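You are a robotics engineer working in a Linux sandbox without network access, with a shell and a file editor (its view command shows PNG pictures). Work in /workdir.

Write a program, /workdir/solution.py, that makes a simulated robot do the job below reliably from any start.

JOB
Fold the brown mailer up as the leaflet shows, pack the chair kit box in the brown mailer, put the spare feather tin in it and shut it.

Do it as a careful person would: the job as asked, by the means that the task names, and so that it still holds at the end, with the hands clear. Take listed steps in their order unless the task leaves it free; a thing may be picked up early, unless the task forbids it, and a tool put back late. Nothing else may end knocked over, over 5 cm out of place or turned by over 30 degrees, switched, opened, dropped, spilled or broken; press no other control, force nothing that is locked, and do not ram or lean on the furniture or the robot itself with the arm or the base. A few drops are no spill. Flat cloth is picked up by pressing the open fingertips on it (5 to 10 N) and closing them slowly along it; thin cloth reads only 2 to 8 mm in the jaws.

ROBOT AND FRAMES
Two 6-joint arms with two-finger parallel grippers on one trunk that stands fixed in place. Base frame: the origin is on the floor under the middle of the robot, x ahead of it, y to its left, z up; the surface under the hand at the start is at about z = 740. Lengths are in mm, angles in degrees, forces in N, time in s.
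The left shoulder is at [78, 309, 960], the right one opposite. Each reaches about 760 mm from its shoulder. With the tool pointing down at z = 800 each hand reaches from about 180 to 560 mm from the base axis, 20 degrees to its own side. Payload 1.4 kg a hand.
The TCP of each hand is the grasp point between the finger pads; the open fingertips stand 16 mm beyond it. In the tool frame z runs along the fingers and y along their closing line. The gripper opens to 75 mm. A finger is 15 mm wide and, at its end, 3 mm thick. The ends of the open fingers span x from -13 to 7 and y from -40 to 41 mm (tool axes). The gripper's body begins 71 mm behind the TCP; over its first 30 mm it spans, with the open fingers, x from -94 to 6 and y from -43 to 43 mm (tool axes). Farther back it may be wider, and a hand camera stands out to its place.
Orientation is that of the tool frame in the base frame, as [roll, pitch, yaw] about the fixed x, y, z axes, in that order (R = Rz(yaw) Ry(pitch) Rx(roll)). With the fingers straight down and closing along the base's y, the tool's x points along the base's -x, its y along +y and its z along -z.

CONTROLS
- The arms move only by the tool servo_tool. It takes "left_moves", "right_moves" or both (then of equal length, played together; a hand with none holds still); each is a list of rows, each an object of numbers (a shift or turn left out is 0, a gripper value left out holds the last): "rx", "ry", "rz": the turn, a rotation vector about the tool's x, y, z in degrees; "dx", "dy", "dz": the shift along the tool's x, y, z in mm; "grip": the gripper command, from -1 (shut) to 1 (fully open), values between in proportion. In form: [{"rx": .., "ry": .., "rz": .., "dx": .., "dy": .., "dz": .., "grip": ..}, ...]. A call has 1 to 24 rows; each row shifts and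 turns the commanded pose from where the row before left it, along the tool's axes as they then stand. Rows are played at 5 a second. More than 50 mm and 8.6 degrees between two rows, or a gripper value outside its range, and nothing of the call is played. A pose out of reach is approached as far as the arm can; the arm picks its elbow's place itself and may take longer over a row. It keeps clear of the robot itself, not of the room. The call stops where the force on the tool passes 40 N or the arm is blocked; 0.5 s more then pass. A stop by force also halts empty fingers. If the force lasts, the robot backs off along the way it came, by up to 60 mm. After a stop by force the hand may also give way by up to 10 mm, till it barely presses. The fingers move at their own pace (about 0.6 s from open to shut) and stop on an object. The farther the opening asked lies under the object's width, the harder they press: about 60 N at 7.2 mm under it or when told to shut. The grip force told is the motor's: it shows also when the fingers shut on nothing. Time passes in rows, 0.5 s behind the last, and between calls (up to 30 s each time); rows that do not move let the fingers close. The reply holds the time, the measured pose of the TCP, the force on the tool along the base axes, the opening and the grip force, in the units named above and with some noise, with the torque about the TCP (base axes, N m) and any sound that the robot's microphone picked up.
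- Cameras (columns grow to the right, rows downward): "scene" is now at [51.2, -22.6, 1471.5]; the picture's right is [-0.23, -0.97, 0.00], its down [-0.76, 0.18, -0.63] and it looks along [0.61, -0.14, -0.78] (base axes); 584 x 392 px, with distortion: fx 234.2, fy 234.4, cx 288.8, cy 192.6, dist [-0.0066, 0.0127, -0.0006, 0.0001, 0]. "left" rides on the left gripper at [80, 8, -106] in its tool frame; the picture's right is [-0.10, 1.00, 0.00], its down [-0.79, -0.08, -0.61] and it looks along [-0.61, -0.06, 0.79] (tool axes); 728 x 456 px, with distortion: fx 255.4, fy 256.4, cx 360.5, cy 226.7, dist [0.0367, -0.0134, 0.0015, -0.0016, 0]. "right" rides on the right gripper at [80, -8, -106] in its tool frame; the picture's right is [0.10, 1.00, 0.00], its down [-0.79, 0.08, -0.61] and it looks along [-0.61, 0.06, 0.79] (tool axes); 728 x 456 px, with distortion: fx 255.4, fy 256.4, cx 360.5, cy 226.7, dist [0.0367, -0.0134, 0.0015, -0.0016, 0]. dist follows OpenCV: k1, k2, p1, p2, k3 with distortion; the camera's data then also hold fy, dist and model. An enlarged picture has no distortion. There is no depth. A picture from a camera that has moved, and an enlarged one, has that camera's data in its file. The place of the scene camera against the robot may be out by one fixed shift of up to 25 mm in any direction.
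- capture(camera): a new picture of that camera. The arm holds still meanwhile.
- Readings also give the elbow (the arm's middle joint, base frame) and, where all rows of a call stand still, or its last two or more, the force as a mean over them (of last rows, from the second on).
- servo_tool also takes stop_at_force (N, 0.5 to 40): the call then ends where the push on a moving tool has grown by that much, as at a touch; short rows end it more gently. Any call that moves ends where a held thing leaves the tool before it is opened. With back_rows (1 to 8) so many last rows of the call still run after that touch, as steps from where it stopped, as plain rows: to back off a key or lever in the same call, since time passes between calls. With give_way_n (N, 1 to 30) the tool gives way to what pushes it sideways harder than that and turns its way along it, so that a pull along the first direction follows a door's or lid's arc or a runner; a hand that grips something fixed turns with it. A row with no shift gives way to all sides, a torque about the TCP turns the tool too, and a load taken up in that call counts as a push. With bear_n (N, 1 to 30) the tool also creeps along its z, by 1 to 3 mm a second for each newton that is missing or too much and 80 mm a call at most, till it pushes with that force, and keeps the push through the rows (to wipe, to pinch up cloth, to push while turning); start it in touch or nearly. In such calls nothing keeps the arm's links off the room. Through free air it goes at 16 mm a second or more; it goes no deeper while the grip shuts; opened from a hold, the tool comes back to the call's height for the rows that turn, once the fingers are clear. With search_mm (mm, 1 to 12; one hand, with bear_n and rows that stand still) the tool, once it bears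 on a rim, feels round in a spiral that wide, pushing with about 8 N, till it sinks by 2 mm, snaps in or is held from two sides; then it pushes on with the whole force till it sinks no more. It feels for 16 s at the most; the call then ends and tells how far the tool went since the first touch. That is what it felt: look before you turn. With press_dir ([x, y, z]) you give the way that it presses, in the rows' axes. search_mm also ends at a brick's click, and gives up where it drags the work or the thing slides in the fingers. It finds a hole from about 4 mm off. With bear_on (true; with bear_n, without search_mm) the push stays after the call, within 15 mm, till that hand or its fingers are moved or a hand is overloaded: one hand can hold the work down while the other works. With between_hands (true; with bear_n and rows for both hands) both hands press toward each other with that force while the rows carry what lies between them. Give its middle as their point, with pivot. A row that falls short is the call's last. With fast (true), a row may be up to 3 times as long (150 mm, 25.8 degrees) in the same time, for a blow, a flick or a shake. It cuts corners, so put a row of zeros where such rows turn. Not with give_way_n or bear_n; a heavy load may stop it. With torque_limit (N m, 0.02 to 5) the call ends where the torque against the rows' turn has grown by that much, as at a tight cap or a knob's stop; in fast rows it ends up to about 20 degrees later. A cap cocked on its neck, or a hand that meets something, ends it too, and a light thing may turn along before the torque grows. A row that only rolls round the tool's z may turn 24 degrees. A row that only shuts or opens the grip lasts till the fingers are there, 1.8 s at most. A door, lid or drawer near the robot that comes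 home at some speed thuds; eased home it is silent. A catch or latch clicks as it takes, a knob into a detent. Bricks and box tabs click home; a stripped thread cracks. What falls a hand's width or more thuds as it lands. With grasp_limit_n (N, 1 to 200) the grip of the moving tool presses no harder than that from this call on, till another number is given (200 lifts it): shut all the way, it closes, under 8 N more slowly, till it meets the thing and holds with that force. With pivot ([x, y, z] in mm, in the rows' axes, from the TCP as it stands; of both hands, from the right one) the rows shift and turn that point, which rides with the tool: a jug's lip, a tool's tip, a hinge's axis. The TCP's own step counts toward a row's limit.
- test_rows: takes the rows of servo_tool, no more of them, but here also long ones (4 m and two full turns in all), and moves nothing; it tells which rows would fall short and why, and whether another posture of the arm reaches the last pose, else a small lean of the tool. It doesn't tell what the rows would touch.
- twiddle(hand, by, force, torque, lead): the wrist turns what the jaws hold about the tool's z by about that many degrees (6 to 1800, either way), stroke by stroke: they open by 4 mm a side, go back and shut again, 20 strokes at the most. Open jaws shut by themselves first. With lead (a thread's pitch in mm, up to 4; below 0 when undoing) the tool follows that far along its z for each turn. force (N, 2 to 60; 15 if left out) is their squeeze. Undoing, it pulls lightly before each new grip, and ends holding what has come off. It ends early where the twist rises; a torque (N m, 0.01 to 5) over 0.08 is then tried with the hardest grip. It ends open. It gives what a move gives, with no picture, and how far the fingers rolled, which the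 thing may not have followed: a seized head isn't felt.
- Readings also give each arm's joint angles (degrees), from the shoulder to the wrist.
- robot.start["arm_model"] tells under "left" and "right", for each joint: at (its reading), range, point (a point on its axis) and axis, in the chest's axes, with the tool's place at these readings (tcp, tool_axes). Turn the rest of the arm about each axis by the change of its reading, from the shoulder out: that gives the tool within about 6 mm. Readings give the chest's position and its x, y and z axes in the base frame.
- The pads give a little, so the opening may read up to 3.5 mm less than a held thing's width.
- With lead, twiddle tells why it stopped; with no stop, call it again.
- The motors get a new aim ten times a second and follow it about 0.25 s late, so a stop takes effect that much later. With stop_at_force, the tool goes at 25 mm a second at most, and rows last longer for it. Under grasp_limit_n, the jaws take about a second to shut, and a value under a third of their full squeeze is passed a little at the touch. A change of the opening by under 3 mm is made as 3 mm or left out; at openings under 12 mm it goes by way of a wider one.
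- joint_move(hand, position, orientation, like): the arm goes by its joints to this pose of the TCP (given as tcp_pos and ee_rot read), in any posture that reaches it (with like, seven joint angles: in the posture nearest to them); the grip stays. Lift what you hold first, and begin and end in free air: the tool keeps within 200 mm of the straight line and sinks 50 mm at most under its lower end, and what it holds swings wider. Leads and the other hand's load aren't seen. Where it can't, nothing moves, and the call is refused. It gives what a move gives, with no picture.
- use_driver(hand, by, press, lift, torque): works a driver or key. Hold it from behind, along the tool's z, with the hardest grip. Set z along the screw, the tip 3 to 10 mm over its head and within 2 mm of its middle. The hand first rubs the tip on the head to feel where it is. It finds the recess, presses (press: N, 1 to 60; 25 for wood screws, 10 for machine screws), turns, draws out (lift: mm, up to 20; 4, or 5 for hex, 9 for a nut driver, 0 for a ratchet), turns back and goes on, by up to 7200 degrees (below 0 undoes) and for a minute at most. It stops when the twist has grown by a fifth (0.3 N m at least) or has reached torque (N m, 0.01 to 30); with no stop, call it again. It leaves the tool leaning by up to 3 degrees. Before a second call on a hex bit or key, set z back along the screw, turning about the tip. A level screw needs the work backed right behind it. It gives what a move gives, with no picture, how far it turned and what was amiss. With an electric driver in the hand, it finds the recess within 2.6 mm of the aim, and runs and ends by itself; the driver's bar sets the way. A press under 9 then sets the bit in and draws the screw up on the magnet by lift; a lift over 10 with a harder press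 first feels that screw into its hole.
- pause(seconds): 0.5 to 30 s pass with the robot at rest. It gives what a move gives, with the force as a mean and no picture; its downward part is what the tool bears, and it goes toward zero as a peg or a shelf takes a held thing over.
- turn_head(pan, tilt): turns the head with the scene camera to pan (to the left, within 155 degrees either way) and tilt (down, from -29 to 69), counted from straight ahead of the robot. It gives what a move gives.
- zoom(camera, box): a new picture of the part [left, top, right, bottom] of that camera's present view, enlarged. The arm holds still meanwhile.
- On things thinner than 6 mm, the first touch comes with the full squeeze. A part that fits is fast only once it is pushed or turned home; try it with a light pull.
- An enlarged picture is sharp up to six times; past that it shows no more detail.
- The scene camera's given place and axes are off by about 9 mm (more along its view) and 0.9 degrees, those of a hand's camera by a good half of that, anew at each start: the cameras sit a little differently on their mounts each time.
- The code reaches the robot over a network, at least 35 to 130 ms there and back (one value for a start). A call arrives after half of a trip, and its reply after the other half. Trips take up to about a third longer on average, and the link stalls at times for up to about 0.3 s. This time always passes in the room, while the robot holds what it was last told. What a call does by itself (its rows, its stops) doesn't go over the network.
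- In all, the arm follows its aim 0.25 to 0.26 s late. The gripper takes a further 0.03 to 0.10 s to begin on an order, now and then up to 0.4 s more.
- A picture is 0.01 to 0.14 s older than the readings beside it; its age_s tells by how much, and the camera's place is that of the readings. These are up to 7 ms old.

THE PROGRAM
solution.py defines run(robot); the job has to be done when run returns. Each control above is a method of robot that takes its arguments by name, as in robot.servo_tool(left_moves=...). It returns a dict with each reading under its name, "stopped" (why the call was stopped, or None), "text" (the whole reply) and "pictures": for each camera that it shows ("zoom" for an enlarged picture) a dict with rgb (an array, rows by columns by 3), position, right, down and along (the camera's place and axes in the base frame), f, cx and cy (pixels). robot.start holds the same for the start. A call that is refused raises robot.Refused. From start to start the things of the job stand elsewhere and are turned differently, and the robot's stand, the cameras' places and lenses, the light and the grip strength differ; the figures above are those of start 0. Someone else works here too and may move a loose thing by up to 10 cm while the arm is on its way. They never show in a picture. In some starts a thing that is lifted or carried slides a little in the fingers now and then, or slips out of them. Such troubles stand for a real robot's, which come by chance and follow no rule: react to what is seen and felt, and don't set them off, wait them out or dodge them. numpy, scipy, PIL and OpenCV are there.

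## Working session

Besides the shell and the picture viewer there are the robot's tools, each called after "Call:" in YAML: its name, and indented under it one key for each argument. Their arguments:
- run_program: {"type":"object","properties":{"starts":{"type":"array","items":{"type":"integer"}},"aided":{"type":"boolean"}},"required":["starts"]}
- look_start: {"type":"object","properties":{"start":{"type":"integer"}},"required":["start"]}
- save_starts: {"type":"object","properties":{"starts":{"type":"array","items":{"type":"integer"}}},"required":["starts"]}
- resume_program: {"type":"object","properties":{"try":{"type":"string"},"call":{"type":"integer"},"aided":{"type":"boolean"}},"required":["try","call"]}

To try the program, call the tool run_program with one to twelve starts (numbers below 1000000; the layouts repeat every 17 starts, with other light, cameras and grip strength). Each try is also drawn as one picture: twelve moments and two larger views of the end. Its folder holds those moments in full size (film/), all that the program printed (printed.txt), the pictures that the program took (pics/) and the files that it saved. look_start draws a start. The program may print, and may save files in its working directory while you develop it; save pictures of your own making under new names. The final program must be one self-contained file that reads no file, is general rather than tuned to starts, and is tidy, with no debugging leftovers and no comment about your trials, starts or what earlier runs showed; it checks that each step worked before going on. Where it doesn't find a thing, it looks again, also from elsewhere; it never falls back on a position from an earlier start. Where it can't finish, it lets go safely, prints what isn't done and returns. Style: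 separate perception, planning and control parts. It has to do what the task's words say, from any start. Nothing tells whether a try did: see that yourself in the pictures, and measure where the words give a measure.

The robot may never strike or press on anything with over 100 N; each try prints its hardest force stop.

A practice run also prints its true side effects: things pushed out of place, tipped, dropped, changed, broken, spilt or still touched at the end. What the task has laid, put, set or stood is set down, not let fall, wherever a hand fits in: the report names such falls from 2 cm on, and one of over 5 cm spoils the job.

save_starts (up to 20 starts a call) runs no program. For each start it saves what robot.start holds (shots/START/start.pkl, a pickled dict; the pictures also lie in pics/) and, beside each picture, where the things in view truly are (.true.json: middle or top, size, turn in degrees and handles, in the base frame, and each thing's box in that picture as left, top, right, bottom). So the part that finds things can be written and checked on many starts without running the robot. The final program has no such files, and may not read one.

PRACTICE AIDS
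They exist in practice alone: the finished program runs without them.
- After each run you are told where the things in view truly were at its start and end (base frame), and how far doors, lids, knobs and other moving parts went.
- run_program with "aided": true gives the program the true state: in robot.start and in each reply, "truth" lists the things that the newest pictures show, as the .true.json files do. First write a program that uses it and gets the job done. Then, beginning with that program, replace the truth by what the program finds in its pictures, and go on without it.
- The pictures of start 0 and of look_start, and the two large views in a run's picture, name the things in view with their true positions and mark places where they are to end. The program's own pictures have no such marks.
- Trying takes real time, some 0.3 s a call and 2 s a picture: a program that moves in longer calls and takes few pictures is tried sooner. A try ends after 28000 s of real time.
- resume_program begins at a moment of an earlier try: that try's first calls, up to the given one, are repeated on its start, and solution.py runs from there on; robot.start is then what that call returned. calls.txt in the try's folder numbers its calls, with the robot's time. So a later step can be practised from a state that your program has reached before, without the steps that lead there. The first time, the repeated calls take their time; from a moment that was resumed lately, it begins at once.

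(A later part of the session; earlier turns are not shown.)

```bash
cd /workdir; cat src/b_zeyes.py src/c_keys.py
```

```text
class Eyes:
    """Takes the pictures and keeps what they tell about the room, the goods and the mailer.

    The world frame is set by the blank as the scene camera first sees it; the hands are calibrated against it.
    """

    def __init__(self, robot, rig):
        self.robot, self.rig = robot, rig
        self.mounts = {hand: chain(inverse(rig.pose(hand)), camera_pose(robot.start['pictures'][hand])) for hand in SIDE}
        self.fix, self.wide, self.room = WORLD, None, None
        self.spot, self.angles, self.packed = None, {}, {}

    def scene_view(self, reply):
        picture, = reply['pictures'].values()
        return View(picture, chain(self.fix, camera_pose(picture))).balance(TABLE_MIDDLE)

    def overview(self):
        self.wide = self.scene_view(self.robot.capture(camera='scene'))
        return self.wide

    def close_up(self, points):
        pixels, size = self.wide.project(points.reshape(-1, 3)), vec(*self.wide.light.shape[::-1])
        half = size / 2 * np.clip((np.ptp(pixels, axis=0) / size).max() + 0.05, 0.3, 1)
        middle = np.clip((pixels.min(0) + pixels.max(0)) / 2, half, size - half)
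        return self.scene_view(self.robot.zoom(camera='scene', box=np.r_[middle - half, middle + half].tolist()))

    def hand_view(self, hand):
        """A hand camera's picture, and the joint readings that go with it."""
        picture = self.robot.capture(camera=hand)['pictures'][hand]
        q = solve(hand, chain(camera_pose(picture), inverse(self.mounts[hand])))
        return View(picture, self.rig.calibrations[hand].camera(q, self.mounts[hand])), q

    def survey(self, pan, tilt):
        """Finds the blank, corrects the scene camera's pose by it, and finds the rest of the room."""
        self.robot.turn_head(pan=pan, tilt=tilt)
        self.fix = WORLD
        spot, fit = spot_blank(self.overview())
        if fit < 0.3:
            raise Trouble('the blank was not found')
        view = self.close_up(apply(on_table(spot), card_points({})))
        seen = camera_from_blank(view, spot)[0]
        yaw = rvec(view.pose[1] @ seen[1].T)[2]
        gauge = (view.pose[0] - rot(Z, yaw) @ seen[0]) * [1, 1, 0], rot(Z, yaw)
        self.spot = vec(*chain(gauge, on_table(spot))[0][:2], spot[2] + yaw)
        self.fix = chain(chain(gauge, seen), inverse(view.pose))
        self.wide.pose = chain(self.fix, self.wide.pose)
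        leaflet, fit = spot_leaflet(self.wide)
        if fit < 1.2:
            raise Trouble('the leaflet was not found')
        self.room = Room(spot_table(self.wide, self.spot, leaflet), leaflet)
        if self.look_at_goods(SIZES):
            raise Trouble('the kit box or the tin was not found')

    def sighting(self, hand):
        """Where the flat blank shows a hand's camera to be."""
        view, q = self.hand_view(hand)
        found, fit = spot_blank(view.balance(TABLE_MIDDLE), self.spot)
        if fit < 0.2:
            raise Trouble('the blank is not in view')
        view.pose = chain(chain(on_table(self.spot), inverse(on_table(found))), view.pose)
        return Sighting(q, self.mounts[hand], *camera_from_blank(view, self.spot))

    def look(self, loose=None, guesses=({},), reach=12):
        """Follows the mailer and its loose hinges, beginning with each guess at what has changed."""
        arms, shapes = [self.rig.shape(hand) for hand in SIDE], [{**self.angles, **guess} for guess in guesses]
        loose = {**{name: slack for name, slack in springy(shapes[0], 8).items() if name in ('back', 'lid')}, **(loose or {})}
        for widely in (False, True):
            spot = track_mailer(Evidence(self.overview(), arms), self.spot, shapes[0], {}, (110, 20)).spot if widely else self.spot
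            picture = Evidence(self.close_up(apply(on_table(spot), np.vstack([card_points(shape) for shape in shapes]))), arms)
            best = max((track_mailer(picture, spot, shape, loose, (reach, 2 + reach / 6)) for shape in shapes), key=lambda track: track.score)
            if best.fit > 0.3:
                self.spot, self.angles = best.spot, best.angles
                return
        raise Trouble('the mailer does not look as expected')

    def in_mailer(self, spot):
        return (spot - self.spot) @ rot(Z, self.spot[2])

    def look_at_goods(self, names):
        """Finds these goods, on the table or in the mailer; gives the names of those that are not to be seen."""
        room, missing = self.room, []
        area = room.table + [0, 400], room.table + TABLE_SIZE
        view = self.close_up(mesh(*zip(*area), [TABLE_Z]))

        def behind_leaflet(points):
            x, y, _ = np.moveaxis(apply(inverse(on_table(room.leaflet)), points), -1, 0)
            return (x > 0) & (y > -220 - 0.3 * x)
        for name in names:
            spot, fit = spot_good(view, name, area, ignore=behind_leaflet)
            u, v, _ = self.in_mailer(spot)
            if fit < 0.35:
                missing.append(name)
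            elif is_locked(self.angles, 1) and abs(u) < 45 and abs(v) < 90:
                self.packed[name] = self.in_mailer(spot_good(view, name, (spot[:2] - 5, spot[:2] + 5), CARD)[0])
                del room.goods[name]
            else:
                room.goods[name] = spot
        return missing

    def good_place(self, name):
        """The middle of a good's underside and the good's turn, in the world."""
        if name in self.packed:
            return apply(on_table(self.spot), vec(*self.packed[name][:2], CARD))[0], self.spot[2] + self.packed[name][2]
        return on_table(self.room.goods[name])[0], self.room.goods[name][2]

    def good_near(self, view, name, point, reach):
        """The spot of a good whose underside should be at that point, or None."""
        spot, fit = spot_good(view, name, (point[:2] - reach, point[:2] + reach), point[2] - TABLE_Z)
        return spot if fit > 0.17 else None

# ======================================================================================
# Planning: the strokes of the hands, in the frame of the thing they work on
# ======================================================================================

NO_FORCE = np.zeros(3)
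# A key pose of the fingertips. Its point lies between them, or on one of them (finger +1 or -1). They are to push
# with force there; grip is the opening asked for, if not their width; card holds the hinge angles at that moment.
Key = namedtuple('Key', 'p R width force finger grip card', defaults=(0, NO_FORCE, 0, None, {}))


def eased(key):
    return key._replace(force=NO_FORCE)


def shifted(key, shift):
    return key._replace(p=key.p + shift, force=NO_FORCE)


def drawn_back(key, distance):
    return shifted(key, -distance * key.R[:, 2])


def tipped(key, R, pivot, shift):
    return key._replace(p=pivot + R @ (key.p - pivot) + shift, R=R @ key.R, force=NO_FORCE)


def opened(key, width):
    return key._replace(width=width, grip=None, force=NO_FORCE)


def placed(key, spot):
    """A key of the mailer's frame in the world."""
    place = on_table(spot)
    return Key(*chain(place, key[:2]), key.width, place[1] @ key.force, key.finger, key.grip, key.card)


def asked_opening(key):
    return key.width if key.grip is None else key.grip


def spread(keys, step, degrees):
    """The keys with as many between them as it takes to keep each step, and each change of the opening, small."""
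    out = keys[:1]
    for a, b in zip(keys, keys[1:]):
        n = max(steps_needed(a, b, step, degrees), int(abs(asked_opening(b) - asked_opening(a)) / 4))
        for t in np.arange(1, n + 1) / n:
            width, force, grip = (x + (y - x) * t for x, y in ((a.width, b.width), (a.force, b.force), (asked_opening(a), asked_opening(b))))
            out.append(Key(*between(a, b, t), width, force, b.finger, grip))
    return out


def push(angles, name, u, v, R, force=0):
    """The shut fingertips against the outer face of a panel, at the point (u, v) of the blank."""
    p, inward = on_panel(angles, name, u, v)
    tips = 2.5 * abs(R[:, 1] @ inward) + 5.5 * abs(R[:, 0] @ inward)
    return Key(p - inward * (CARD / 2 + tips), R, 0, force * inward, card=angles)


def touch_down(key):
    """From above into touch; only then the force is built up."""
    return [shifted(key, 8 * Z), shifted(key, -4 * Z), key]


DRAG_KEYS = [Key(vec(u, 0, CARD), tool(azimuth, 0), 75, -8 * Z) for u in (0, 85, 165) for azimuth in (0, 45, -45)]


# ---------------------------------------------------------------- the front wall

# Ways to pinch the front wall: the hand, where along the wall, its sideways tilt and the side that its camera is on.
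Stance = namedtuple('Stance', 'hand v tilt roll')
STANCES = [Stance(hand, v, tilt, roll) for hand in SIDE for v in (-60, -35, 35, 60) for tilt in (0, 10, -10, 20) for roll in (0, 180)]
CREASE, LEAN = -51.5, 34


def pinch(stance, u, lean, width, force, grip=None):
    """One finger stands on the base at u and the hand leans inward about it; the other is outside the front wall."""
    R = tool(-90 * SIDE[stance.hand], stance.tilt, stance.roll)
    lowest_corner = 5.5 * abs(sind(stance.tilt))
    return Key(vec(u, stance.v, CARD + lowest_corner), rot(Y, lean) @ R, width, -force * Z, np.sign(R[0, 1]), grip)


def crack_stand(stance):
    return pinch(stance, CREASE + 2, -2, 70, 22)


def crack_keys(stance, width, lean):
    """With the wall pinched from its crease to its edge, rolling the hand lifts it off the table."""
    return [pinch(stance, CREASE - WALL + width + 1, a, width, 22, 0) for a in np.linspace(0, lean, int(lean / 8) + 1)[1:]]


def fold_keys(stance, angle):
    """The stand and the stroke that carry the front wall further from this angle, right over if it is high enough."""
    foot = min(42, 70 - WALL * cosd(angle))
    rise = np.degrees(np.arcsin(min(1, (WALL * sind(angle) + foot * sind(LEAN)) / WALL)))
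    steps = [(0, angle + 3), (LEAN, LEAN + min(rise, 75))] + ([(LEAN, LEAN + 90), (LEAN, LEAN + 110)] if rise > 48 else [])
    stroke = []
    for lean, wall in steps:
        width = foot * cosd(lean) + WALL * cosd(wall - lean) + 1.5 if wall - lean <= 90 else foot * sind(wall) / sind(wall - lean)
        stroke.append(pinch(stance, CREASE + foot, lean, width, 20, max(0, width - 12))._replace(card={'front': wall}))
    return pinch(stance, CREASE + foot, 0, min(75, foot + WALL * cosd(angle) + 12), 20), stroke


# ---------------------------------------------------------------- holds on the mailer

class Clamp(namedtuple('Clamp', 'hand wall along tilt roll')):
    """A grip on the front wall, or on the finished side wall that is on the hand's own side."""

    @property
    def key(self):
        s = SIDE[self.hand]
        if self.wall == 'front':
            return Key(vec(CREASE, s * self.along, 32), tool(-90 * s, self.tilt, self.roll), CARD, grip=0)
        return Key(vec(self.along, 100 * s, 32), tool(0, self.tilt), 9, grip=0)


def front_clamp(hand, along=62, tilt=26, roll=0):
    return Clamp(hand, 'front', along, tilt, roll)


def side_clamp(hand, tilt=20):
    return Clamp(hand, 'side', -6, tilt, 0)


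FRONT_CLAMPS = [front_clamp(hand, v, tilt, roll) for tilt in (26, 5) for roll in (0, 180) for hand in SIDE for v in (62, -45)]


def pinned(key):
    """A clamp that also presses the mailer on the table."""
    return key._replace(p=key.p - 2 * Z, force=-6 * Z)


def clamp_entry(clamp, angles):
    """The open fingers over the wall, which may still lean outward, and astride it."""
    if clamp.wall == 'side':
        return drawn_back(opened(clamp.key, 40), 65), opened(clamp.key, 40)
    lean = WALL * cosd(min(angles.get('front', 0), 90))
    astride = shifted(opened(clamp.key, min(72, 30 + 1.3 * lean)), -0.45 * lean * X)
    return shifted(astride, 55 * Z), astride


# ---------------------------------------------------------------- the back wall

LIFT_CLAMP = front_clamp('left', 45, 20)
LIFTED = tipped(LIFT_CLAMP.key, rot(X, -17) @ rot(Y, -12), vec(CREASE, 45, 0), vec(-3, 0, 70))
BASE_HOLD = Key(vec(-12, 20, CARD + 1), tool(-90, 22), 50, -20 * Z, card={'back': 74})
FLAP_HOLD = Key(vec(0, 158, CARD), tool(-90, 24, -90), 0, -22 * Z)
# Wall angle, distance from the crease, v, length of finger beyond that point, azimuth, tilt, force.
ROD = [(14, 190, -87, 45, 64, 68, 1), (30, 190, -87, 45, 66, 74, 1.4), (50, 190, -87, 45, 68, 76, 1.4),
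       (65, 190, -87, 45, 68, 74, 1.4), (80, 188, -87, 45, 70, 70, 1.4), (95, 185, -87, 45, 72, 64, 1.4),
       (108, 180, -85, 35, 80, 56, 1.5), (117, 160, -65, 5, 88, 50, 1.5), (121, 110, -58, 0, 88, 44, 1.5),
       (124, 58, -55, 0, 88, 40, 2)]


def rod_key(angle, distance, v, beyond, azimuth, tilt, force):
    """The shut fingers lie like a rod behind the lid, which is the lever for the back wall."""
    R = tool(azimuth, tilt, 90)
    key = push({'back': angle}, 'back', -CREASE + distance, v, R, force)
    inward = vec(-sind(angle), 0, cosd(angle))
    return key._replace(p=key.p + beyond * (R[:, 2] - 0.25 * abs(R[:, 1] @ inward) * inward))


def rod_at(angle):
    return eased(rod_key(*[np.interp(angle, [row[0] for row in ROD], column) for column in zip(*ROD)]))


def rod_entry():
    """Level along the table, under the lid's right edge."""
    key = eased(rod_key(*ROD[0]))
    key, ahead = key._replace(p=key.p * [1, 1, 0] + 16 * Z), rot(Z, ROD[0][4]) @ X
    return [shifted(key, 30 * Z - 125 * ahead), shifted(key, -70 * ahead), key]


def overbend_keys(rows=((140, 60, 4), (154, 62, 6), (166, 62, 8), (172, 62, 11))):
    """Card springs back by two fifths of its bend, so the wall is pressed almost flat."""
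    return [push({'back': angle}, 'back', -CREASE + distance, -55, tool(88, 36, 90), force) for angle, distance, force in rows]


def upright_keys(angle):
    """Pushes a back wall that was knocked outward upright again."""
    return [push({'back': a}, 'back', 101.5, -88, tool(110, 40, 130), force) for a, force in ((angle - 18, 0), (angle, 2), (98, 2))]


# ---------------------------------------------------------------- the ears and the side walls

# Ear angle, height on the wall, azimuth, tilt, roll (as for the right side), force. The first angle counts from the ear's own.
EARS = {
    ('front ear', -1): [(-22, 28, 70, 41, 180), (10, 28, 66, 42, 178), (40, 26, 68, 41, 178), (70, 24, 74, 40, 180),
                        (100, 22, 82, 39, 185), (125, 20, 85, 38, 185), (152, 20, 87, 37, 185)],
    ('back ear', -1): [(-22, 18, 120, 32, 114), (10, 18, 112, 36, 108), (40, 18, 94, 48, 93), (70, 18, 87, 56, 90),
                       (100, 18, 82, 62, 90), (125, 18, 67, 64, 92), (150, 18, 57, 66, 89)],
    ('front ear', 1): [(-22, 34, 16, 26, -80), (10, 34, 49, 34, -59), (40, 34, 72, 44, -51), (70, 34, 89, 55, -47),
                       (100, 34, 101, 61, -45), (125, 36, 108, 64, -45), (148, 38, 115, 65, -41)],
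    ('back ear', 1): [(-22, 24, 110, 53, 104), (10, 24, 110, 53, 104), (40, 24, 98, 55, 102), (70, 24, 87, 59, 99),
                      (100, 24, 81, 62, 96), (125, 26, 73, 63, 99), (148, 28, 64, 63, 103)]}


def ear_keys(name, angles):
    s, end, keys = name[1], 1 if name[0] == 'back ear' else -1, []
    for (angle, height, azimuth, tilt, roll), force in zip(EARS[name], (0, 4.5, 4, 3, 2.5, 2, 2)):
        angle += 0 if keys else angles.get(name, 0)
        if not keys or angle > angles.get(name, 0):
            keys.append(push({**angles, name: angle}, name, end * (height - CREASE), s * 135, tool(-s * azimuth, tilt, -s * roll), force))
    return keys


def side_tool(s, lean, tilt):
    return rot(X, -s * lean) @ tool(0, tilt)


def flap_lift(clamp, s):
    """The holding hand tips the mailer so that the side flap leaves the table."""
    if clamp.wall == 'front':
        return tipped(clamp.key, rot(X, 5 * s), vec(0, -230 * s, 0), 3 * Z)
    return tipped(clamp.key, rot(X, 4 * s), vec(0, -104 * s, 0), 8 * Z)


def flap_entry(s):
    return [Key(vec(-8, s * v, z), side_tool(s, 58, 12)) for v, z in ((262, 24), (256, 9), (221, 9))]


def roll_keys(s):
    """The inner finger carries the side flap up and over the ears; then the outer one backs the outer wall."""
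    keys = []
    for outer, bend, along, lean, width, force, u, tilt in (
            (6, 4, 46, 58, 0, 1.5, -8, 12), (22, 8, 46, 62, 0, 1.5, -8, 10), (45, 10, 42, 66, 0, 1.5, -8, 10),
            (66, 10, 32, 66, 0, 1.5, -10, 15), (88, 12, 22, 64, 10, 3, -12, 22), (90, 40, 20, 54, 30, 4, -14, 28),
            (90, 70, 19, 44, 44, 4, -15, 30), (90, 100, 19, 34, 46, 4, -15, 30), (89, 122, 26, 22, None, 2, -15, 31),
            (89, 145, 34, 10, None, 0, -14, 32)):
        top = min(90, max(bend / 2, bend - 8))
        angles, R = {('outer', s): outer, ('top', s): top, ('inner', s): bend - top}, side_tool(s, lean, tilt)
        (p, inward), across, grip = on_panel(angles, ('inner', s), u, s * (175.2 + along), 0), -s * R[:, 1], None
        if width is None:
            wall, normal = on_panel(angles, ('outer', s), u, s * 120, 0)
            width = (p - wall) @ normal / (across @ normal)
            grip = width + 2 - (bend - 95) / 6
        keys.append(Key(p - across * width / 2 - inward * 2.5 * max(0, across @ inward), R, width, force * inward, grip=grip))
    return keys


def lock_keys(s, roll=22):
    """Down beside the inner wall, press its tab over the base, and roll inward till the tab drops into its slot."""
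    R = side_tool(s, 0, 36)
    reach = [Key(vec(-6, s * 90, 30), side_tool(s, 5, 34), 31), Key(vec(2, s * 88, 14), side_tool(s, 2, 36), 37)]
    press = [Key(vec(2, s * (105 - width / 2), 15), R, width) for width in (34, 9)]
    rolled = []
    for angle in np.linspace(2, roll, 6):
        width = 9.4 + 52 * sind(angle)
        key = Key(vec(3, s * (104.7 - width / 2), 15), R, width, grip=width - 8)
        rolled.append(tipped(key, rot(X, s * angle), vec(0, s * 104.8, 66.6), 0))
    return reach + press, rolled, Key(vec(-3, s * 98, 30), R, 40)


# ---------------------------------------------------------------- the lid and the goods

TRAY = {**locked_side(1), **locked_side(-1)}
GRIP_FORCE = {'kit': 20, 'tin': 15}
SLOTS = {'kit': vec(0, -25, CARD), 'tin': vec(0, 54, CARD)}
RELEASE = 55


def tuck_key(angles):
    """The jaws on both faces of the tuck flap, coming over its free edge from the left."""
    p, R = panel_poses(angles)['tuck']
    z = -Y * sind(40) - R[:, 0] * cosd(40)
    x = np.cross(R[:, 2], z)
    x = x * np.sign(x[1])
    return Key(p + R @ [242.3, 50, CARD / 2], np.c_[x, np.cross(z, x), z], CARD, grip=0, card=angles)


def tuck_keys(rows=((-15, 20), (-30, 45), (-45, 75), (-55, 100), (-60, 120), (-62, 135))):
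    return [tuck_key({**TRAY, 'lid': lid, 'tuck': tuck}) for lid, tuck in rows]


def wing_keys(s, angles):
    """The lid gives way while the wing is pushed round, so the stroke leads it."""
    name, keys = ('wing', s), []
    for angle, out, lead, force in ((-34, 45, 0, 0), (10, 43, 9, 3), (52, 42, 10, 3.3), (84, 43, 4, 3), (110, 43, -3, 3),
                                    (140, 42, -10, 3), (167, 42, -15, 3)):
        angle += 0 if keys else angles.get(name, 0)
        if not keys or angle > angles.get(name, 0) - 8:
            keys.append(push({**angles, 'lid': angles['lid'] + lead, name: angle}, name, 170.5, s * (92.3 + out), tool(-s * 50, 66), force))
    return keys


def shut_keys(angles):
    """The open fingers fork over the crease between lid and tuck flap: one lowers the lid, the other steers the flap in."""
    def point(lid, tuck, along, clear=0):
        return on_panel({**TRAY, 'back': 89, 'lid': lid, 'tuck': tuck}, 'tuck' if along > 0 else 'lid', 216.3 + along, 0, -clear)[0]

    def fork(lid, tuck, middle, y, width, force):
        z = np.cross(Y, y) * cosd(34) - Y * sind(34)
        return Key(middle, np.c_[np.cross(y, z), y, z], width, -force * Z, card={'lid': lid, 'tuck': tuck})

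    def one(lid, tuck, along, slope, width, force, clear=1.5):
        y = vec(cosd(slope), 0, sind(slope))
        return fork(lid, tuck, point(lid, tuck, along, clear) + y * np.sign(along) * width / 2, y, width, force)

    def both(lid, tuck, back, force):
        a, b = point(lid, tuck, -back), point(lid, tuck, 35)
        key = fork(lid, tuck, (a + b) / 2, (a - b) / norm(a - b), norm(a - b) - 1, force)
        return key._replace(p=key.p - 1.5 * key.R[:, 2])
    lid, tuck = angles['lid'], angles['tuck']
    return [one(lid, tuck, 35, -8, 52, 2, 5.5), one(lid + 8, 92, 35, -8, 50, 2), one(max(0, lid + 10), 104, 35, -8, 44, 2),
            both(max(15, lid + 12), 106, 20, 3), both(30, 108, 24, 3), both(45, 112, 26, 3.5), both(56, 115, 26, 3.5),
            both(62, 115, 26, 3.5), both(67, 114, 26, 3.5), one(70, 110, -26, 26, 56, 5), one(76, 100, -26, 22, 75, 5),
            one(84, 100, -26, 15, 75, 7), one(92, 100, -26, 10, 75, 7), one(92, 100, -26, 10, 75, 14)]


def slot_for(name, packed):
    """The goods lie in a row that has to leave room for the lid's wings at both ends."""
    return SLOTS[name] + (packed['kit'][1] - SLOTS['kit'][1]) * Y if name == 'tin' else SLOTS[name]


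def packing_way(slot, inside):
    """Low beside the left wall, over it, and down."""
    return np.array(([slot + 28 * Z] if inside else [(-10, 205, 35), (-10, 185, 92), slot + 89 * Z]) + [slot - 2 * Z])


def grasp_key(point, azimuth, tilt, lean=0):
    """The jaws round a good whose underside's middle is at the point; the kit box lies along the azimuth."""
    return Key(point + (6 + lean / 2) * Z, rot(Y, lean) @ tool(azimuth, tilt), KIT_SIZE[1], grip=0)


# ---------------------------------------------------------------- the stages of the job

# What a stage needs room for: the keys of the working hand, those that the other hand holds the mailer with, and
# the mailer's shape; and the spot on the table that suits both arms best where nothing is in the way.
Stage = namedtuple('Stage', 'hand keys holds shape best clamp', defaults=(None, None))
WORK_SPOT = vec(372, -135, 2)


def front_wall_stage(stance):
    stand, stroke = fold_keys(stance, 45)
    return Stage(stance.hand, [crack_stand(stance), crack_keys(stance, 62, LEAN)[-1], stand, *stroke[1:3],
                               shifted(opened(stroke[2], 75), 40 * Z)], [], {})


def lay_out_stages():
    shape, stages = {'front': 90, 'back': 88}, {}
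    rod = [rod_key(*row) for row in ROD]
    stages['back'] = Stage('right', rod_entry() + rod + overbend_keys() + [drawn_back(rod_at(72), 90)],
                           [LIFTED, BASE_HOLD, FLAP_HOLD], {'front': 75}, vec(342, -140, 0), LIFT_CLAMP)

    def held(name, clamp, keys, best, holds=()):
        stages[name] = Stage(OTHER[clamp.hand], keys, [*holds, pinned(clamp.key)], shape, best, clamp)
    for s, clamp in ((-1, front_clamp('left')), (1, side_clamp('right', 34))):
        for name in (('front ear', s), ('back ear', s)):
            stroke = ear_keys(name, {**shape, ('back ear', s): -29})
            held(name, clamp, [drawn_back(stroke[0], 30)] + stroke, WORK_SPOT)
        reach, rolled, off = lock_keys(s)
        held(('inner', s), clamp, flap_entry(s) + roll_keys(s) + reach + [rolled[-1], drawn_back(off, 70)]
             + (upright_keys(80) if s < 0 else []), WORK_SPOT, [flap_lift(clamp, s)])
        shape = {**shape, **locked_side(s)}
    held('tuck', side_clamp('right', 34), [drawn_back(tuck_key(TRAY), 60)] + tuck_keys(), WORK_SPOT)
    shape = {**shape, 'lid': -24, 'tuck': 70}
    stages['pack'] = Stage('left', [grasp_key(slot + z * Z, -90, 15) for slot in SLOTS.values() for z in (0, 60)], [], shape, vec(360, -84, 17))
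    for s, clamp in ((1, side_clamp('right')), (-1, front_clamp('left', 50))):
        stroke = wing_keys(s, shape)
        held(('wing', s), clamp, [shifted(stroke[0], s * 38 * Y)] + stroke, vec(352, -68, 17))
    shape = {**shape, ('wing', 1): 100, ('wing', -1): 100}
    stroke = shut_keys(shape)
    stages['lid'] = Stage('left', [shifted(stroke[0], 35 * Z)] + stroke, [], shape, vec(342, -54, 17))
    return stages


STAGES = lay_out_stages()
```

```bash
cd /workdir; sed -n 350,408p src/a_model.py; sed -n 1,112p src/b_see.py
```

```text
    creased = angles.get('tuck', 0) > 10 or abs(angles.get('lid', 0)) > 8
    return {'back': 2.5, **dict.fromkeys(names, reach), **dict.fromkeys(('lid', 'tuck'), reach if creased else reach / 5)}


def panel_poses(angles):
    """Where each panel is in the mailer's frame, given the hinge angles (0 if not given)."""
    poses = {'base': (np.zeros(3), np.eye(3))}
    for name, panel in PANELS.items():
        if panel.parent:
            R = rot(panel.axis, angles.get(name, 0))
            poses[name] = chain(poses[panel.parent], (panel.hinge - R @ panel.hinge, R))
    return poses


def on_panel(angles, name, u, v, depth=1.5):
    """A point of the blank when folded (depth 0 is the outer face), and the way its inner face looks."""
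    p, R = panel_poses(angles)[name]
    return p + R @ [u, v, depth], R[:, 2]


def stacked(poses):
    return np.array([p for p, R in poses.values()]), np.array([R for p, R in poses.values()])


def beside_outline(local):
    """For points given in each panel's own frame: how far they lie outside its outline."""
    rows = np.clip(local[..., 1] + 300.5, 0, 599).astype(int)
    columns = np.clip(local[..., 0] + 180.5, 0, 519).astype(int)
    return PANEL_DISTANCE[np.arange(len(PANELS))[:, None], rows, columns]


def card_gap(stack, points):
    """Distance of points in the mailer's frame from the nearest card."""
    local = (points - stack[0][:, None]) @ stack[1]
    return np.hypot(beside_outline(local), local[..., 2] - CARD / 2).min(0) - CARD / 2


def edge_samples(outline, step, shortest=0):
    """Points along an outline, and the outward normals there."""
    outline = np.array(outline, float)
    ahead = np.roll(outline, -1, 0)
    sense = np.sign(np.sum(outline[:, 0] * ahead[:, 1] - outline[:, 1] * ahead[:, 0]))
    points, normals = [], []
    for a, b in zip(outline, ahead):
        length = norm(b - a)
        if length > shortest:
            n = max(1, int(length / step))
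            points += [[*(a + (b - a) * (k + 0.5) / n), 0] for k in range(n)]
            normals += [vec(b[1] - a[1], a[0] - b[0], 0) * sense / length] * n
    return np.array(points), np.array(normals)



CARD_RIMS = {name: np.vstack([edge_samples(panel.outline, 30, 30)[0].reshape(-1, 3), np.pad(panel.outline, ((0, 0), (0, 1)))])
             for name, panel in PANELS.items()}


def card_points(angles):
    return np.vstack([apply(pose, CARD_RIMS[name]) for name, pose in panel_poses(angles).items()])

# ======================================================================================
# Perception
# ======================================================================================

def camera_pose(picture):
    return np.array(picture['position'], float), Rotation.from_matrix(
        np.array([picture['right'], picture['down'], picture['along']], float).T).as_matrix()


class View:
    """A picture together with the pose of its camera in the world."""

    def __init__(self, picture, pose):
        self.picture, self.pose = picture, pose
        self.rgb = np.asarray(picture['rgb'], np.float32)[..., :3] + 4
        self.pale = np.log(cv2.GaussianBlur(self.rgb[..., 2], (0, 0), 0.7))

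    def project(self, points, pose=None):
        """Pixels of world points; those that the lens cannot show land far outside the picture."""
        p, R = pose or self.pose
        lens, local = self.picture, (points - p) @ R
        depth = np.maximum(local[..., 2], 1e-3)
        x, y = local[..., 0] / depth, local[..., 1] / depth
        k1, k2, p1, p2, k3 = lens.get('dist', [0] * 5)
        r2 = np.minimum(x * x + y * y, 3.3)
        scale = 1 + k1 * r2 + k2 * r2 ** 2 + k3 * r2 ** 3
        column = lens['cx'] + lens['f'] * (x * scale + 2 * p1 * x * y + p2 * (r2 + 2 * x * x))
        row = lens['cy'] + lens.get('fy', lens['f']) * (y * scale + 2 * p2 * x * y + p1 * (r2 + 2 * y * y))
        return np.clip(np.stack([column, row], -1), -5000, 5000)

    def shows(self, pixels, border=0):
        return ((pixels >= border) & (pixels <= np.array(self.rgb.shape[1::-1]) - 1 - border)).all(-1)

    def read(self, layer, points):
        return sample(layer, self.project(points))

    def balance(self, table_points):
        """Takes the table's colour for neutral grey and derives the layers that the searches use."""
        colours = self.read(self.rgb, table_points).reshape(-1, 3)
        colours = colours[np.isfinite(colours[:, 0]) & (colours.mean(1) > 45)]
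        if len(colours) < 20:
            raise Trouble('the picture shows too little of the table')
        warmth = np.log(colours[:, 0] / colours[:, 2])
        colours = colours[warmth < np.percentile(warmth, 15) + 0.12]
        rgb = self.rgb / np.median(colours[colours.mean(1) >= np.percentile(colours.mean(1), 40)], 0)
        soft = np.log(cv2.GaussianBlur(rgb, (0, 0), 0.7))
        self.light, self.redness = rgb.mean(2), rgb[..., 0] - rgb[..., 2]
        self.brown = (soft[..., 0] - soft[..., 2]) / 0.6
        return self


def sample(layer, pixels):
    """Bilinear lookup that gives NaN outside the picture."""
    flat = np.asarray(pixels, np.float32).reshape(-1, 2)
    padded = np.vstack([flat, np.zeros((-len(flat) % 256, 2), np.float32)]).reshape(-1, 256, 2)
    values = cv2.remap(layer, padded, None, cv2.INTER_LINEAR, borderValue=(np.nan,) * 4)
    return values.reshape((-1,) + layer.shape[2:])[:len(flat)].reshape(pixels.shape[:-1] + layer.shape[2:])


def grid(xs, ys, z):
    return np.stack(np.broadcast_arrays(np.asarray(xs, float)[:, None], np.asarray(ys, float)[None], z), -1)


TABLE_MIDDLE = grid(np.arange(290, 620, 12), np.arange(-500, 400, 12), TABLE_Z)


def best_match(plan, xs, ys, pattern, yaws):
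    """The spot (x, y, yaw) at which a pattern of (u, v) fits a plan view best, and its share of a full fit."""
    cell, best = xs[1] - xs[0], (None, -np.inf)
    weights, reach = pattern
    n = int(reach / cell)
    offsets = grid(np.arange(-n, n + 1) * cell, np.arange(-n, n + 1) * cell, 0)
    plan = np.pad(np.nan_to_num(plan).astype(np.float32), n)
    for yaw in yaws:
        template = weights(offsets @ rot(Z, yaw)).astype(np.float32)
        fit = cv2.matchTemplate(plan, template, cv2.TM_CCORR) / np.abs(template).sum()
        i, j = np.unravel_index(fit.argmax(), fit.shape)
        if fit[i, j] > best[1]:
            best = vec(xs[i], ys[j], yaw), fit[i, j]
    return best


# ---------------------------------------------------------------- the flat blank

def blank_pattern():
    outside = outline_distances(BLANK_OUTLINE)
    inside = ndimage.distance_transform_edt(outside == 0)
    bands = ((inside > 0) & (inside < 26)) * 1.0 - ((outside > 0) & (outside < 22))
    return (lambda p: ndimage.map_coordinates(bands, [p[..., 1] + 300, p[..., 0] + 180], order=1)), 310


BLANK_PATTERN = blank_pattern()
BLANK_EDGE = edge_samples(BLANK_OUTLINE, 5, 9)


def spot_blank(view, near=None):
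    """A rough spot of the flat blank: anywhere on the table, or near where it is expected."""
    xs, ys, yaws = np.arange(60, 860, 4.), np.arange(-760, 560, 4.), np.arange(-180, 180, 3)
    if near is not None:
        xs, ys = near[0] + np.arange(-400, 400, 4.), near[1] + np.arange(-400, 400, 4.)
        yaws = near[2] + np.arange(-12, 13, 2)
    points = grid(xs, ys, TABLE_Z + CARD)
    plan = (np.clip(view.read(view.brown, points), 0, 1) * 2 - 1) * (view.read(view.light, points) > 0.35)
    return best_match(plan, xs, ys, BLANK_PATTERN, yaws)


def card_edges(view, pixels, across, reach):
    """Searches across an expected outline for the step from card to table, to a fraction of a pixel."""
    offsets, k = np.arange(-reach - 4, reach + 4.01, 0.5), 6
    lines = pixels[:, None] + across[:, None] * offsets[:, None]
    red, light = sample(view.redness, lines), sample(view.light, lines)
```

```bash
cd /workdir; cat src/c_plan.py
```

```text
# ======================================================================================
# Planning: where the work fits, and the ways through free air
# ======================================================================================

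AMPLE = 10
SIGHTINGS = 12
NEAR_BODY = 270
RADII = {'kit': norm(KIT_SIZE[:2]) / 2, 'tin': TIN_SIZE[0] / 2}
PARKED = {hand: solve(hand, (vec(215, 520 * s, 1000), tool(55 * s, 0))) for hand, s in SIDE.items()}


class Room:
    """The table and the things on and around it that the hands and the mailer must keep off."""

    def __init__(self, table, leaflet):
        self.table, self.leaflet, self.goods = table, leaflet, {}

    def gap(self, points, goods=()):
        """Distance from the leaflet with its stand, the wall behind the table, the clutter to its right, and these goods."""
        x, y, z = np.moveaxis(apply(inverse(on_table(self.leaflet)), points), -1, 0)
        beyond = np.stack([z * sind(30) - x * cosd(30), x - 215, np.abs(y) - 212, z - 260], -1)
        gaps = [norm(np.maximum(beyond, 0)) + np.minimum(beyond.max(-1), 0), self.table[0] + TABLE_SIZE[0] - points[..., 0],
                np.maximum(points[..., 1] - self.table[1] + 70, z - 15)]
        return np.min(gaps + [self.good_gap(name, points) for name in goods], 0)

    def good_gap(self, name, points):
        half = SIZES[name] / 2
        return box_gap(apply(inverse(on_table(self.goods[name])), points) - Z * half[2], half)

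    def inside(self, points):
        """How far points lie inside the table's edges."""
        return -box_gap(points[..., :2] - self.table - TABLE_SIZE / 2, TABLE_SIZE / 2)


def joint_aim(calibration, key, place=WORLD):
    """The joint readings at a key, and the aim beyond them at which the soft arm gives the key's force."""
    p, R = chain(place, key[:2])
    contact = TIP + Y * key.finger * (key.width / 2 + 1)
    q = calibration.joints_for((p - R @ contact, R))
    return q, pressing(calibration.hand, q, contact, turn(place[1], key.force))


def least(checks, count, floor=-12):
    """The least of several margins for each of count cases; hopeless cases are not examined further."""
    margin = np.full(count, float(AMPLE))
    for check in checks[::3] + checks[1::3] + checks[2::3]:
        alive = np.flatnonzero(margin > floor)
        if len(alive):
            margin[alive] = np.minimum(margin[alive], check(alive))
    return margin


class Planner:
    """Judges places and ways by their margin: the least of the gaps (mm) and of the joints' reserves (degrees)."""

    def __init__(self, calibrations, room):
        self.calibrations, self.room = calibrations, room

    def key_margin(self, hand, key, shape, spots, goods=(), beside=None):
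        """The margin of one key with the mailer at each spot, while the other hand is at the key beside."""
        place, calibration = on_table(spots), self.calibrations[hand]
        q, aim = joint_aim(calibration, key, place)
        points, radii = arm_shape(hand, calibration.posture(q), key.width)
        arm = points[:, -ARM_BALLS:]
        card = card_gap(stacked(panel_poses({**shape, **key.card})), apply(inverse(place), arm).reshape(-1, 3))
        margins = [joint_margin(q), joint_margin(aim) + 2, trunk_gap(hand, aim, key.width) - 4,
                   (self.room.gap(points, goods) - radii).min(-1) - 12,
                   (np.minimum(card.reshape(len(spots), -1), arm[..., 2] - TABLE_Z) - radii[-ARM_BALLS:]).min(-1) + 2]
        if key.force[2] < -7 and key.p[2] < 10:
            margins.append(self.room.inside(chain(place, key[:2])[0]) - 6)
        if beside:
            other = self.calibrations[OTHER[hand]]
            others, sizes = arm_shape(OTHER[hand], other.posture(joint_aim(other, beside, place)[0]), beside.width)
            margins += [(norm(a[:, -ARM_BALLS:, None] - b[:, None, ::2]) - radii[-ARM_BALLS:, None] - sizes[::2]).min((1, 2)) - 15
                        for a, b in ((points, others), (others, points))]
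        return np.min(margins, 0)

    def card_margin(self, shape, spots, goods=()):
        place = on_table(spots)
        return np.minimum(self.room.gap(apply(place, card_points(shape)), goods).min(-1) - 8, self.room.inside(place[0]) - 25)

    def margin(self, stage, spots, goods=()):
        spots = np.atleast_2d(spots)
        work = [(OTHER[stage.hand], key, None) for key in stage.holds]
        work += [(stage.hand, key, stage.holds[-1] if stage.holds and i % 3 == 1 else None) for i, key in enumerate(stage.keys)]
        return least([lambda i: self.card_margin(stage.shape, spots[i], goods)]
                     + [lambda i, job=job: self.key_margin(*job[:2], stage.shape, spots[i], goods, job[2]) for job in work], len(spots))

    def best_spot(self, stage):
        def merit(spots):
            return self.margin(stage, spots) - apart(spots, stage.best) / 45
        best = stage.best
        if self.margin(stage, best)[0] < AMPLE - 2:
            for spots in (mesh(range(-70, 71, 14), range(-270, 141, 22), range(-21, 29, 7)), mesh(range(-9, 10, 3), range(-15, 16, 5), range(-4, 5, 2))):
                best = best + spots[merit(best + spots).argmax()]
        return best

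    def will_do(self, stage, now, best, lenience):
        """Whether the mailer is nearly as well off where it is as at the best spot."""
        here, there = self.margin(stage, [now, best])
        return apart(now, stage.best) < apart(best, stage.best) + 28 + 6 * lenience and here > min(there, 8) - 3 - 2 * lenience

    def in_the_way(self, margin):
        """The goods that spoil a margin, which is given as a function of the goods that count."""
        return [name for name in self.room.goods if margin([name])[0] < min(margin([])[0], 3)]

    def parking_places(self, name):
        """Free places for a good beside all that the left hand sweeps through in the stages."""
        calibration, radius = self.calibrations['left'], RADII[name]
        q = np.array([joint_aim(calibration, key, on_table(stage.best))[0] for stage in STAGES.values() if stage.hand == 'left' for key in stage.keys])
        swept, radii = arm_shape('left', calibration.posture(q), 0)
        points = mesh(np.arange(NEAR_BODY - 35 + radius, 500, 20), range(200, 400, 20), [TABLE_Z])
        beside = np.maximum(norm(swept[..., :2] - points[:, None, None, :2]) - radius, 0)
        gap = (np.hypot(beside, np.maximum(swept[..., 2] - TABLE_Z - SIZES[name][2], 0)) - radii).min((1, 2))
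        others = self.room.gap(points + 10 * Z, [other for other in self.room.goods if other != name])
        points = points[(gap > 17) & (others > radius + 25) & (self.room.inside(points) > 40)]
        if not len(points):
            raise Trouble(f'there is no free place for the {name}')
        return points[np.argsort(np.abs(points[:, 0] - NEAR_BODY - 45))[:16]]

    def drag(self, shape, start, end):
        """The hand and the key that can best slide the flat blank between two spots."""
        return max(product(SIDE, DRAG_KEYS), key=lambda way: self.leg_margin(way[0], [way[1]], shape, start, end)[0])

    def front_wall_place(self, now):
        """A stance for the front wall, and where the flat blank has to be dragged for it."""
        for spots in (now[None], now + mesh(range(-140, 141, 14), range(-140, 141, 20), [0])):
            best = -np.inf, None, None, None
            for stance in STANCES if len(spots) == 1 else [s for s in STANCES if abs(s.v) > 50]:
                margin = self.margin(front_wall_stage(stance), spots)
                merit = margin - apart(spots, now) / 40 - abs(stance.tilt) / 8
                if merit.max() > best[0]:
                    best = merit.max(), stance, spots[merit.argmax()], margin[merit.argmax()]
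            if best[3] > 4:
                break
        return best[1:3]

    def leg_margin(self, hand, keys, shape, starts, ends, goods=()):
        """The margin of moving the mailer straight between spots with a hand at these keys."""
        starts, ends = np.broadcast_arrays(np.atleast_2d(starts), ends)
        allowance = np.maximum(6 - self.card_margin(shape, starts, goods), 0)
        checks = []
        for t in np.linspace(0, 1, 7):
            spots = starts + (ends - starts) * t
            checks.append(lambda i, spots=spots, t=t: self.card_margin(shape, spots[i], goods) + allowance[i] * (1 - t) + 2)
            checks += [lambda i, spots=spots, key=key: self.key_margin(hand, key, shape, spots[i], goods) for key in keys]
        return least(checks, len(starts), -4)

    def carries(self, clamps, shape, start, goal):
        """One or two legs (clamp, end spot) that take the mailer to the goal; the clamps come in order of preference."""
        def rate(starts, ends):
            margins = np.array([np.minimum(self.leg_margin(c.hand, [c.key, clamp_entry(c, shape)[0]], shape, starts, ends), 5)
                                - i / 20 for i, c in enumerate(clamps)])
            return margins.max(0), margins.argmax(0)
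        (margin,), (choice,) = rate(start, goal)
        if margin > 1:
            return [(clamps[choice], goal)]
        vias = (start + goal) / 2 + mesh(range(-60, 61, 30), range(-100, 101, 40), np.array([-0.5, -0.25, 0, 0.25, 0.5]) * (goal - start)[2])
        (first, a), (second, b) = rate(start, vias), rate(vias, goal)
        i = np.argmax(np.minimum(first, second) - (apart(vias, start) + apart(vias, goal)) / 200)
        if max(margin, min(first[i], second[i])) < -3:
            raise Trouble('no way was found to move the mailer')
        return [(clamps[a[i]], vias[i]), (clamps[b[i]], goal)] if min(first[i], second[i]) > margin else [(clamps[choice], goal)]

    def viewpoints(self, hand, mount, spot, random):
        """Widely differing joint angles from which a hand's camera sees the flat blank, in an order with short ways."""
        n = 8000
        R = rot(Z, random.uniform(-180, 180, n)) @ rot(Y, 180 - random.uniform(0, 68, n)) @ rot(Z, random.uniform(-180, 180, n))
        along = turn(R, mount[1][:, 2])
        target = apply(on_table(spot + (WORK_SPOT - spot) * [0.5, 0.5, 0]), random.uniform([-10, -90, 0], [120, 90, 0], (n, 3)))
        p = target - along * random.uniform(230, 390, (n, 1)) - R @ mount[0]
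        q = self.calibrations[hand].joints_for((p, R))
        q = q[(along[:, 2] < -0.6) & (joint_margin(q) > 10) & (q[:, 2] < 150) & (p[:, 0] > 240) & (p[:, 2] < 1000)]
        points, radii = arm_shape(hand, self.calibrations[hand].posture(q), 75)
        clear = (np.minimum(self.room.gap(points) - 60, points[..., 2] - TABLE_Z - 85) - radii).min(-1)
        q = q[(clear > 0) & (trunk_gap(hand, q, 75) > 20) & ((points[..., 1] * SIDE[hand] - radii).min(-1) > -420)]
        if len(q) < 2 * SIGHTINGS:
            raise Trouble(f'the {hand} hand cannot look at the blank')
        chosen = [PARKED[hand]]
        for _ in range(SIGHTINGS + 6):
            chosen.append(q[norm((q[:, None] - chosen) * [1.5, 1.5, 1.5, 1, 1, 0.6]).min(1).argmax()])
        for i in range(1, SIGHTINGS):
            chosen[i:SIGHTINGS + 1] = sorted(chosen[i:SIGHTINGS + 1], key=lambda q: np.abs(q - chosen[i - 1]).max())
        return chosen[1:]


class Space:
    """Free air as it is at one moment for one hand, between the room, the mailer and the other arm."""

    def __init__(self, planner, hand, spot, angles, other_arm, goods):
        self.hand, self.calibration, self.room, self.goods = hand, planner.calibrations[hand], planner.room, goods
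        self.doubt = 0 if self.calibration.fitted else 35
        self.to_mailer, self.card, rim = inverse(on_table(spot)), stacked(panel_poses(angles)), card_points(angles)
        self.extent = rim.min(0) - 70, rim.max(0) + 70
        points, radii = other_arm
        self.other_hand, self.other_balls = cKDTree(points[radii == 0]), (points[radii > 0], radii[radii > 0])

    def clearance(self, q, width):
        points, radii = arm_shape(self.hand, self.calibration.posture(q), width, True)
        local = apply(self.to_mailer, points)
        gaps = np.minimum(self.room.gap(points) - 10, local[..., 2])
        near = ((local > self.extent[0]) & (local < self.extent[1])).all(-1)
        gaps[near] = np.minimum(gaps[near], card_gap(self.card, local[near]))
        for name in self.goods:
            gaps = np.minimum(gaps, self.room.good_gap(name, points))
        some = (radii > 0) | (np.arange(len(radii)) % 4 == 0)
        other = np.minimum(self.other_hand.query(points[:, some], distance_upper_bound=110)[0],
                           (norm(points[:, some, None] - self.other_balls[0]) - self.other_balls[1]).min(-1))
        return np.min([(gaps - radii).min(-1) - self.doubt, (other - radii[some]).min(-1) - 18, trunk_gap(self.hand, q, width) + 4], 0)

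    def route(self, start, goal, width, random, need=16):
        """Joint angles to pass, in straight lines, from start to goal."""
        ends = np.array([start, goal])
        at_ends = self.clearance(ends, width)

        def free(a, b):
            samples = random.permutation(np.linspace(a, b, int(np.abs(a - b).max() / 2.5) + 3)[1:-1])
            for q in np.split(samples, [4, 14]):
                needs = np.minimum((at_ends - 2 + 0.3 * np.abs(q[:, None] - ends).max(-1)).min(-1), need)
                if len(q) and (self.clearance(q, width) < needs).any():
                    return False
            return True
        if free(start, goal):
            return [goal]
        p, R = forward(self.hand, ends)[:2]
        vias = [q for lift in (60 * Z, -70 * R[:, :, 2], 140 * Z) for q in solve(self.hand, (p + lift, R))]
        vias += [start + (goal - start) * random.random() + random.normal(size=6) * (5 + i / 14) for i in range(600)]
        reached = [], []
        for via in vias:
            via = np.clip(via, JOINT_RANGE[:, 0] + 3, JOINT_RANGE[:, 1] - 3)
            if self.clearance(via[None], width)[0] < need:
                continue
            links = [free(end, via) for end in ends]
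            if all(links):
                return [via, goal]
            for side in np.flatnonzero(links):
                reached[side].append(via)
                for partner in sorted(reached[1 - side], key=lambda q: norm(q - via))[:5]:
                    if free(via, partner):
                        return ([partner, via] if side else [via, partner]) + [goal]
        raise Trouble(f'no free way was found for the {self.hand} hand')

    def carry(self, name, start, yaw, opening, ends):
        """The keys (in the world) that grasp a good and take it, low over the table, along the best of these ends.

        An end is a list of points for the good and its azimuth at them, or None where any will do.
        Near the robot's body the hand may lean away from it.
        """
        options, turns = [], range(0, 360, 180 if name == 'kit' else 30)
        for points, final in ends:
            low = np.linspace(start + 30 * Z, points[0], 8)
            low[1:-1, 0] = np.maximum(low[1:-1, 0], NEAR_BODY + np.interp(low[1:-1, 1], [100, 200], [-55, 35]))
            way, shares = [start, *low, *points[1:]], np.r_[0, np.linspace(0, 1, 8), np.ones(len(points) - 1)]
            for tilt, turned, lean in product((15, 0, 28), turns, (0, 7) if start[0] < NEAR_BODY + 50 else (0,)):
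                azimuth = turned + (yaw if name == 'kit' else final or 0)
                for spin in (0, 40, -40) if final is None else wrap(final - azimuth) + np.array([0, 360, -360]):
                    keys = [grasp_key(point, azimuth + spin * t, tilt, lean * (1 - t)) for point, t in zip(way, shares)]
                    options.append((keys, abs(spin) / 60 + norm(points[0] - start) / 150 + (tilt > 20) * 2 + lean / 2))
        poses = [np.array([[key[i] for key in [shifted(keys[0], 70 * Z)] + keys] for keys, cost in options]) for i in (0, 1)]
        q = self.calibration.joints_for((poses[0] - poses[1] @ TIP, poses[1]))
        costs = np.array([cost for keys, cost in options]) + norm(np.maximum(16 - joint_margin(q), 0))
        best = np.inf, None
        for i in np.argsort(costs)[:120]:
            if costs[i] < best[0] and min(joint_margin(q[i]).min(), trunk_gap('left', q[i], opening).min()) > 3:
                gaps = np.r_[self.clearance(q[i, :2], opening), self.clearance(q[i, 2:], RELEASE)] + 10 * (poses[0][i, :, 2] < TABLE_Z + 20)
                if gaps.min() > -8:
                    best = min(best, (costs[i] + norm(np.maximum(16 - gaps, 0)), i))
        if best[1] is None:
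            raise Trouble(f'no way was found to carry the {name}')
        return options[best[1]][0]
```

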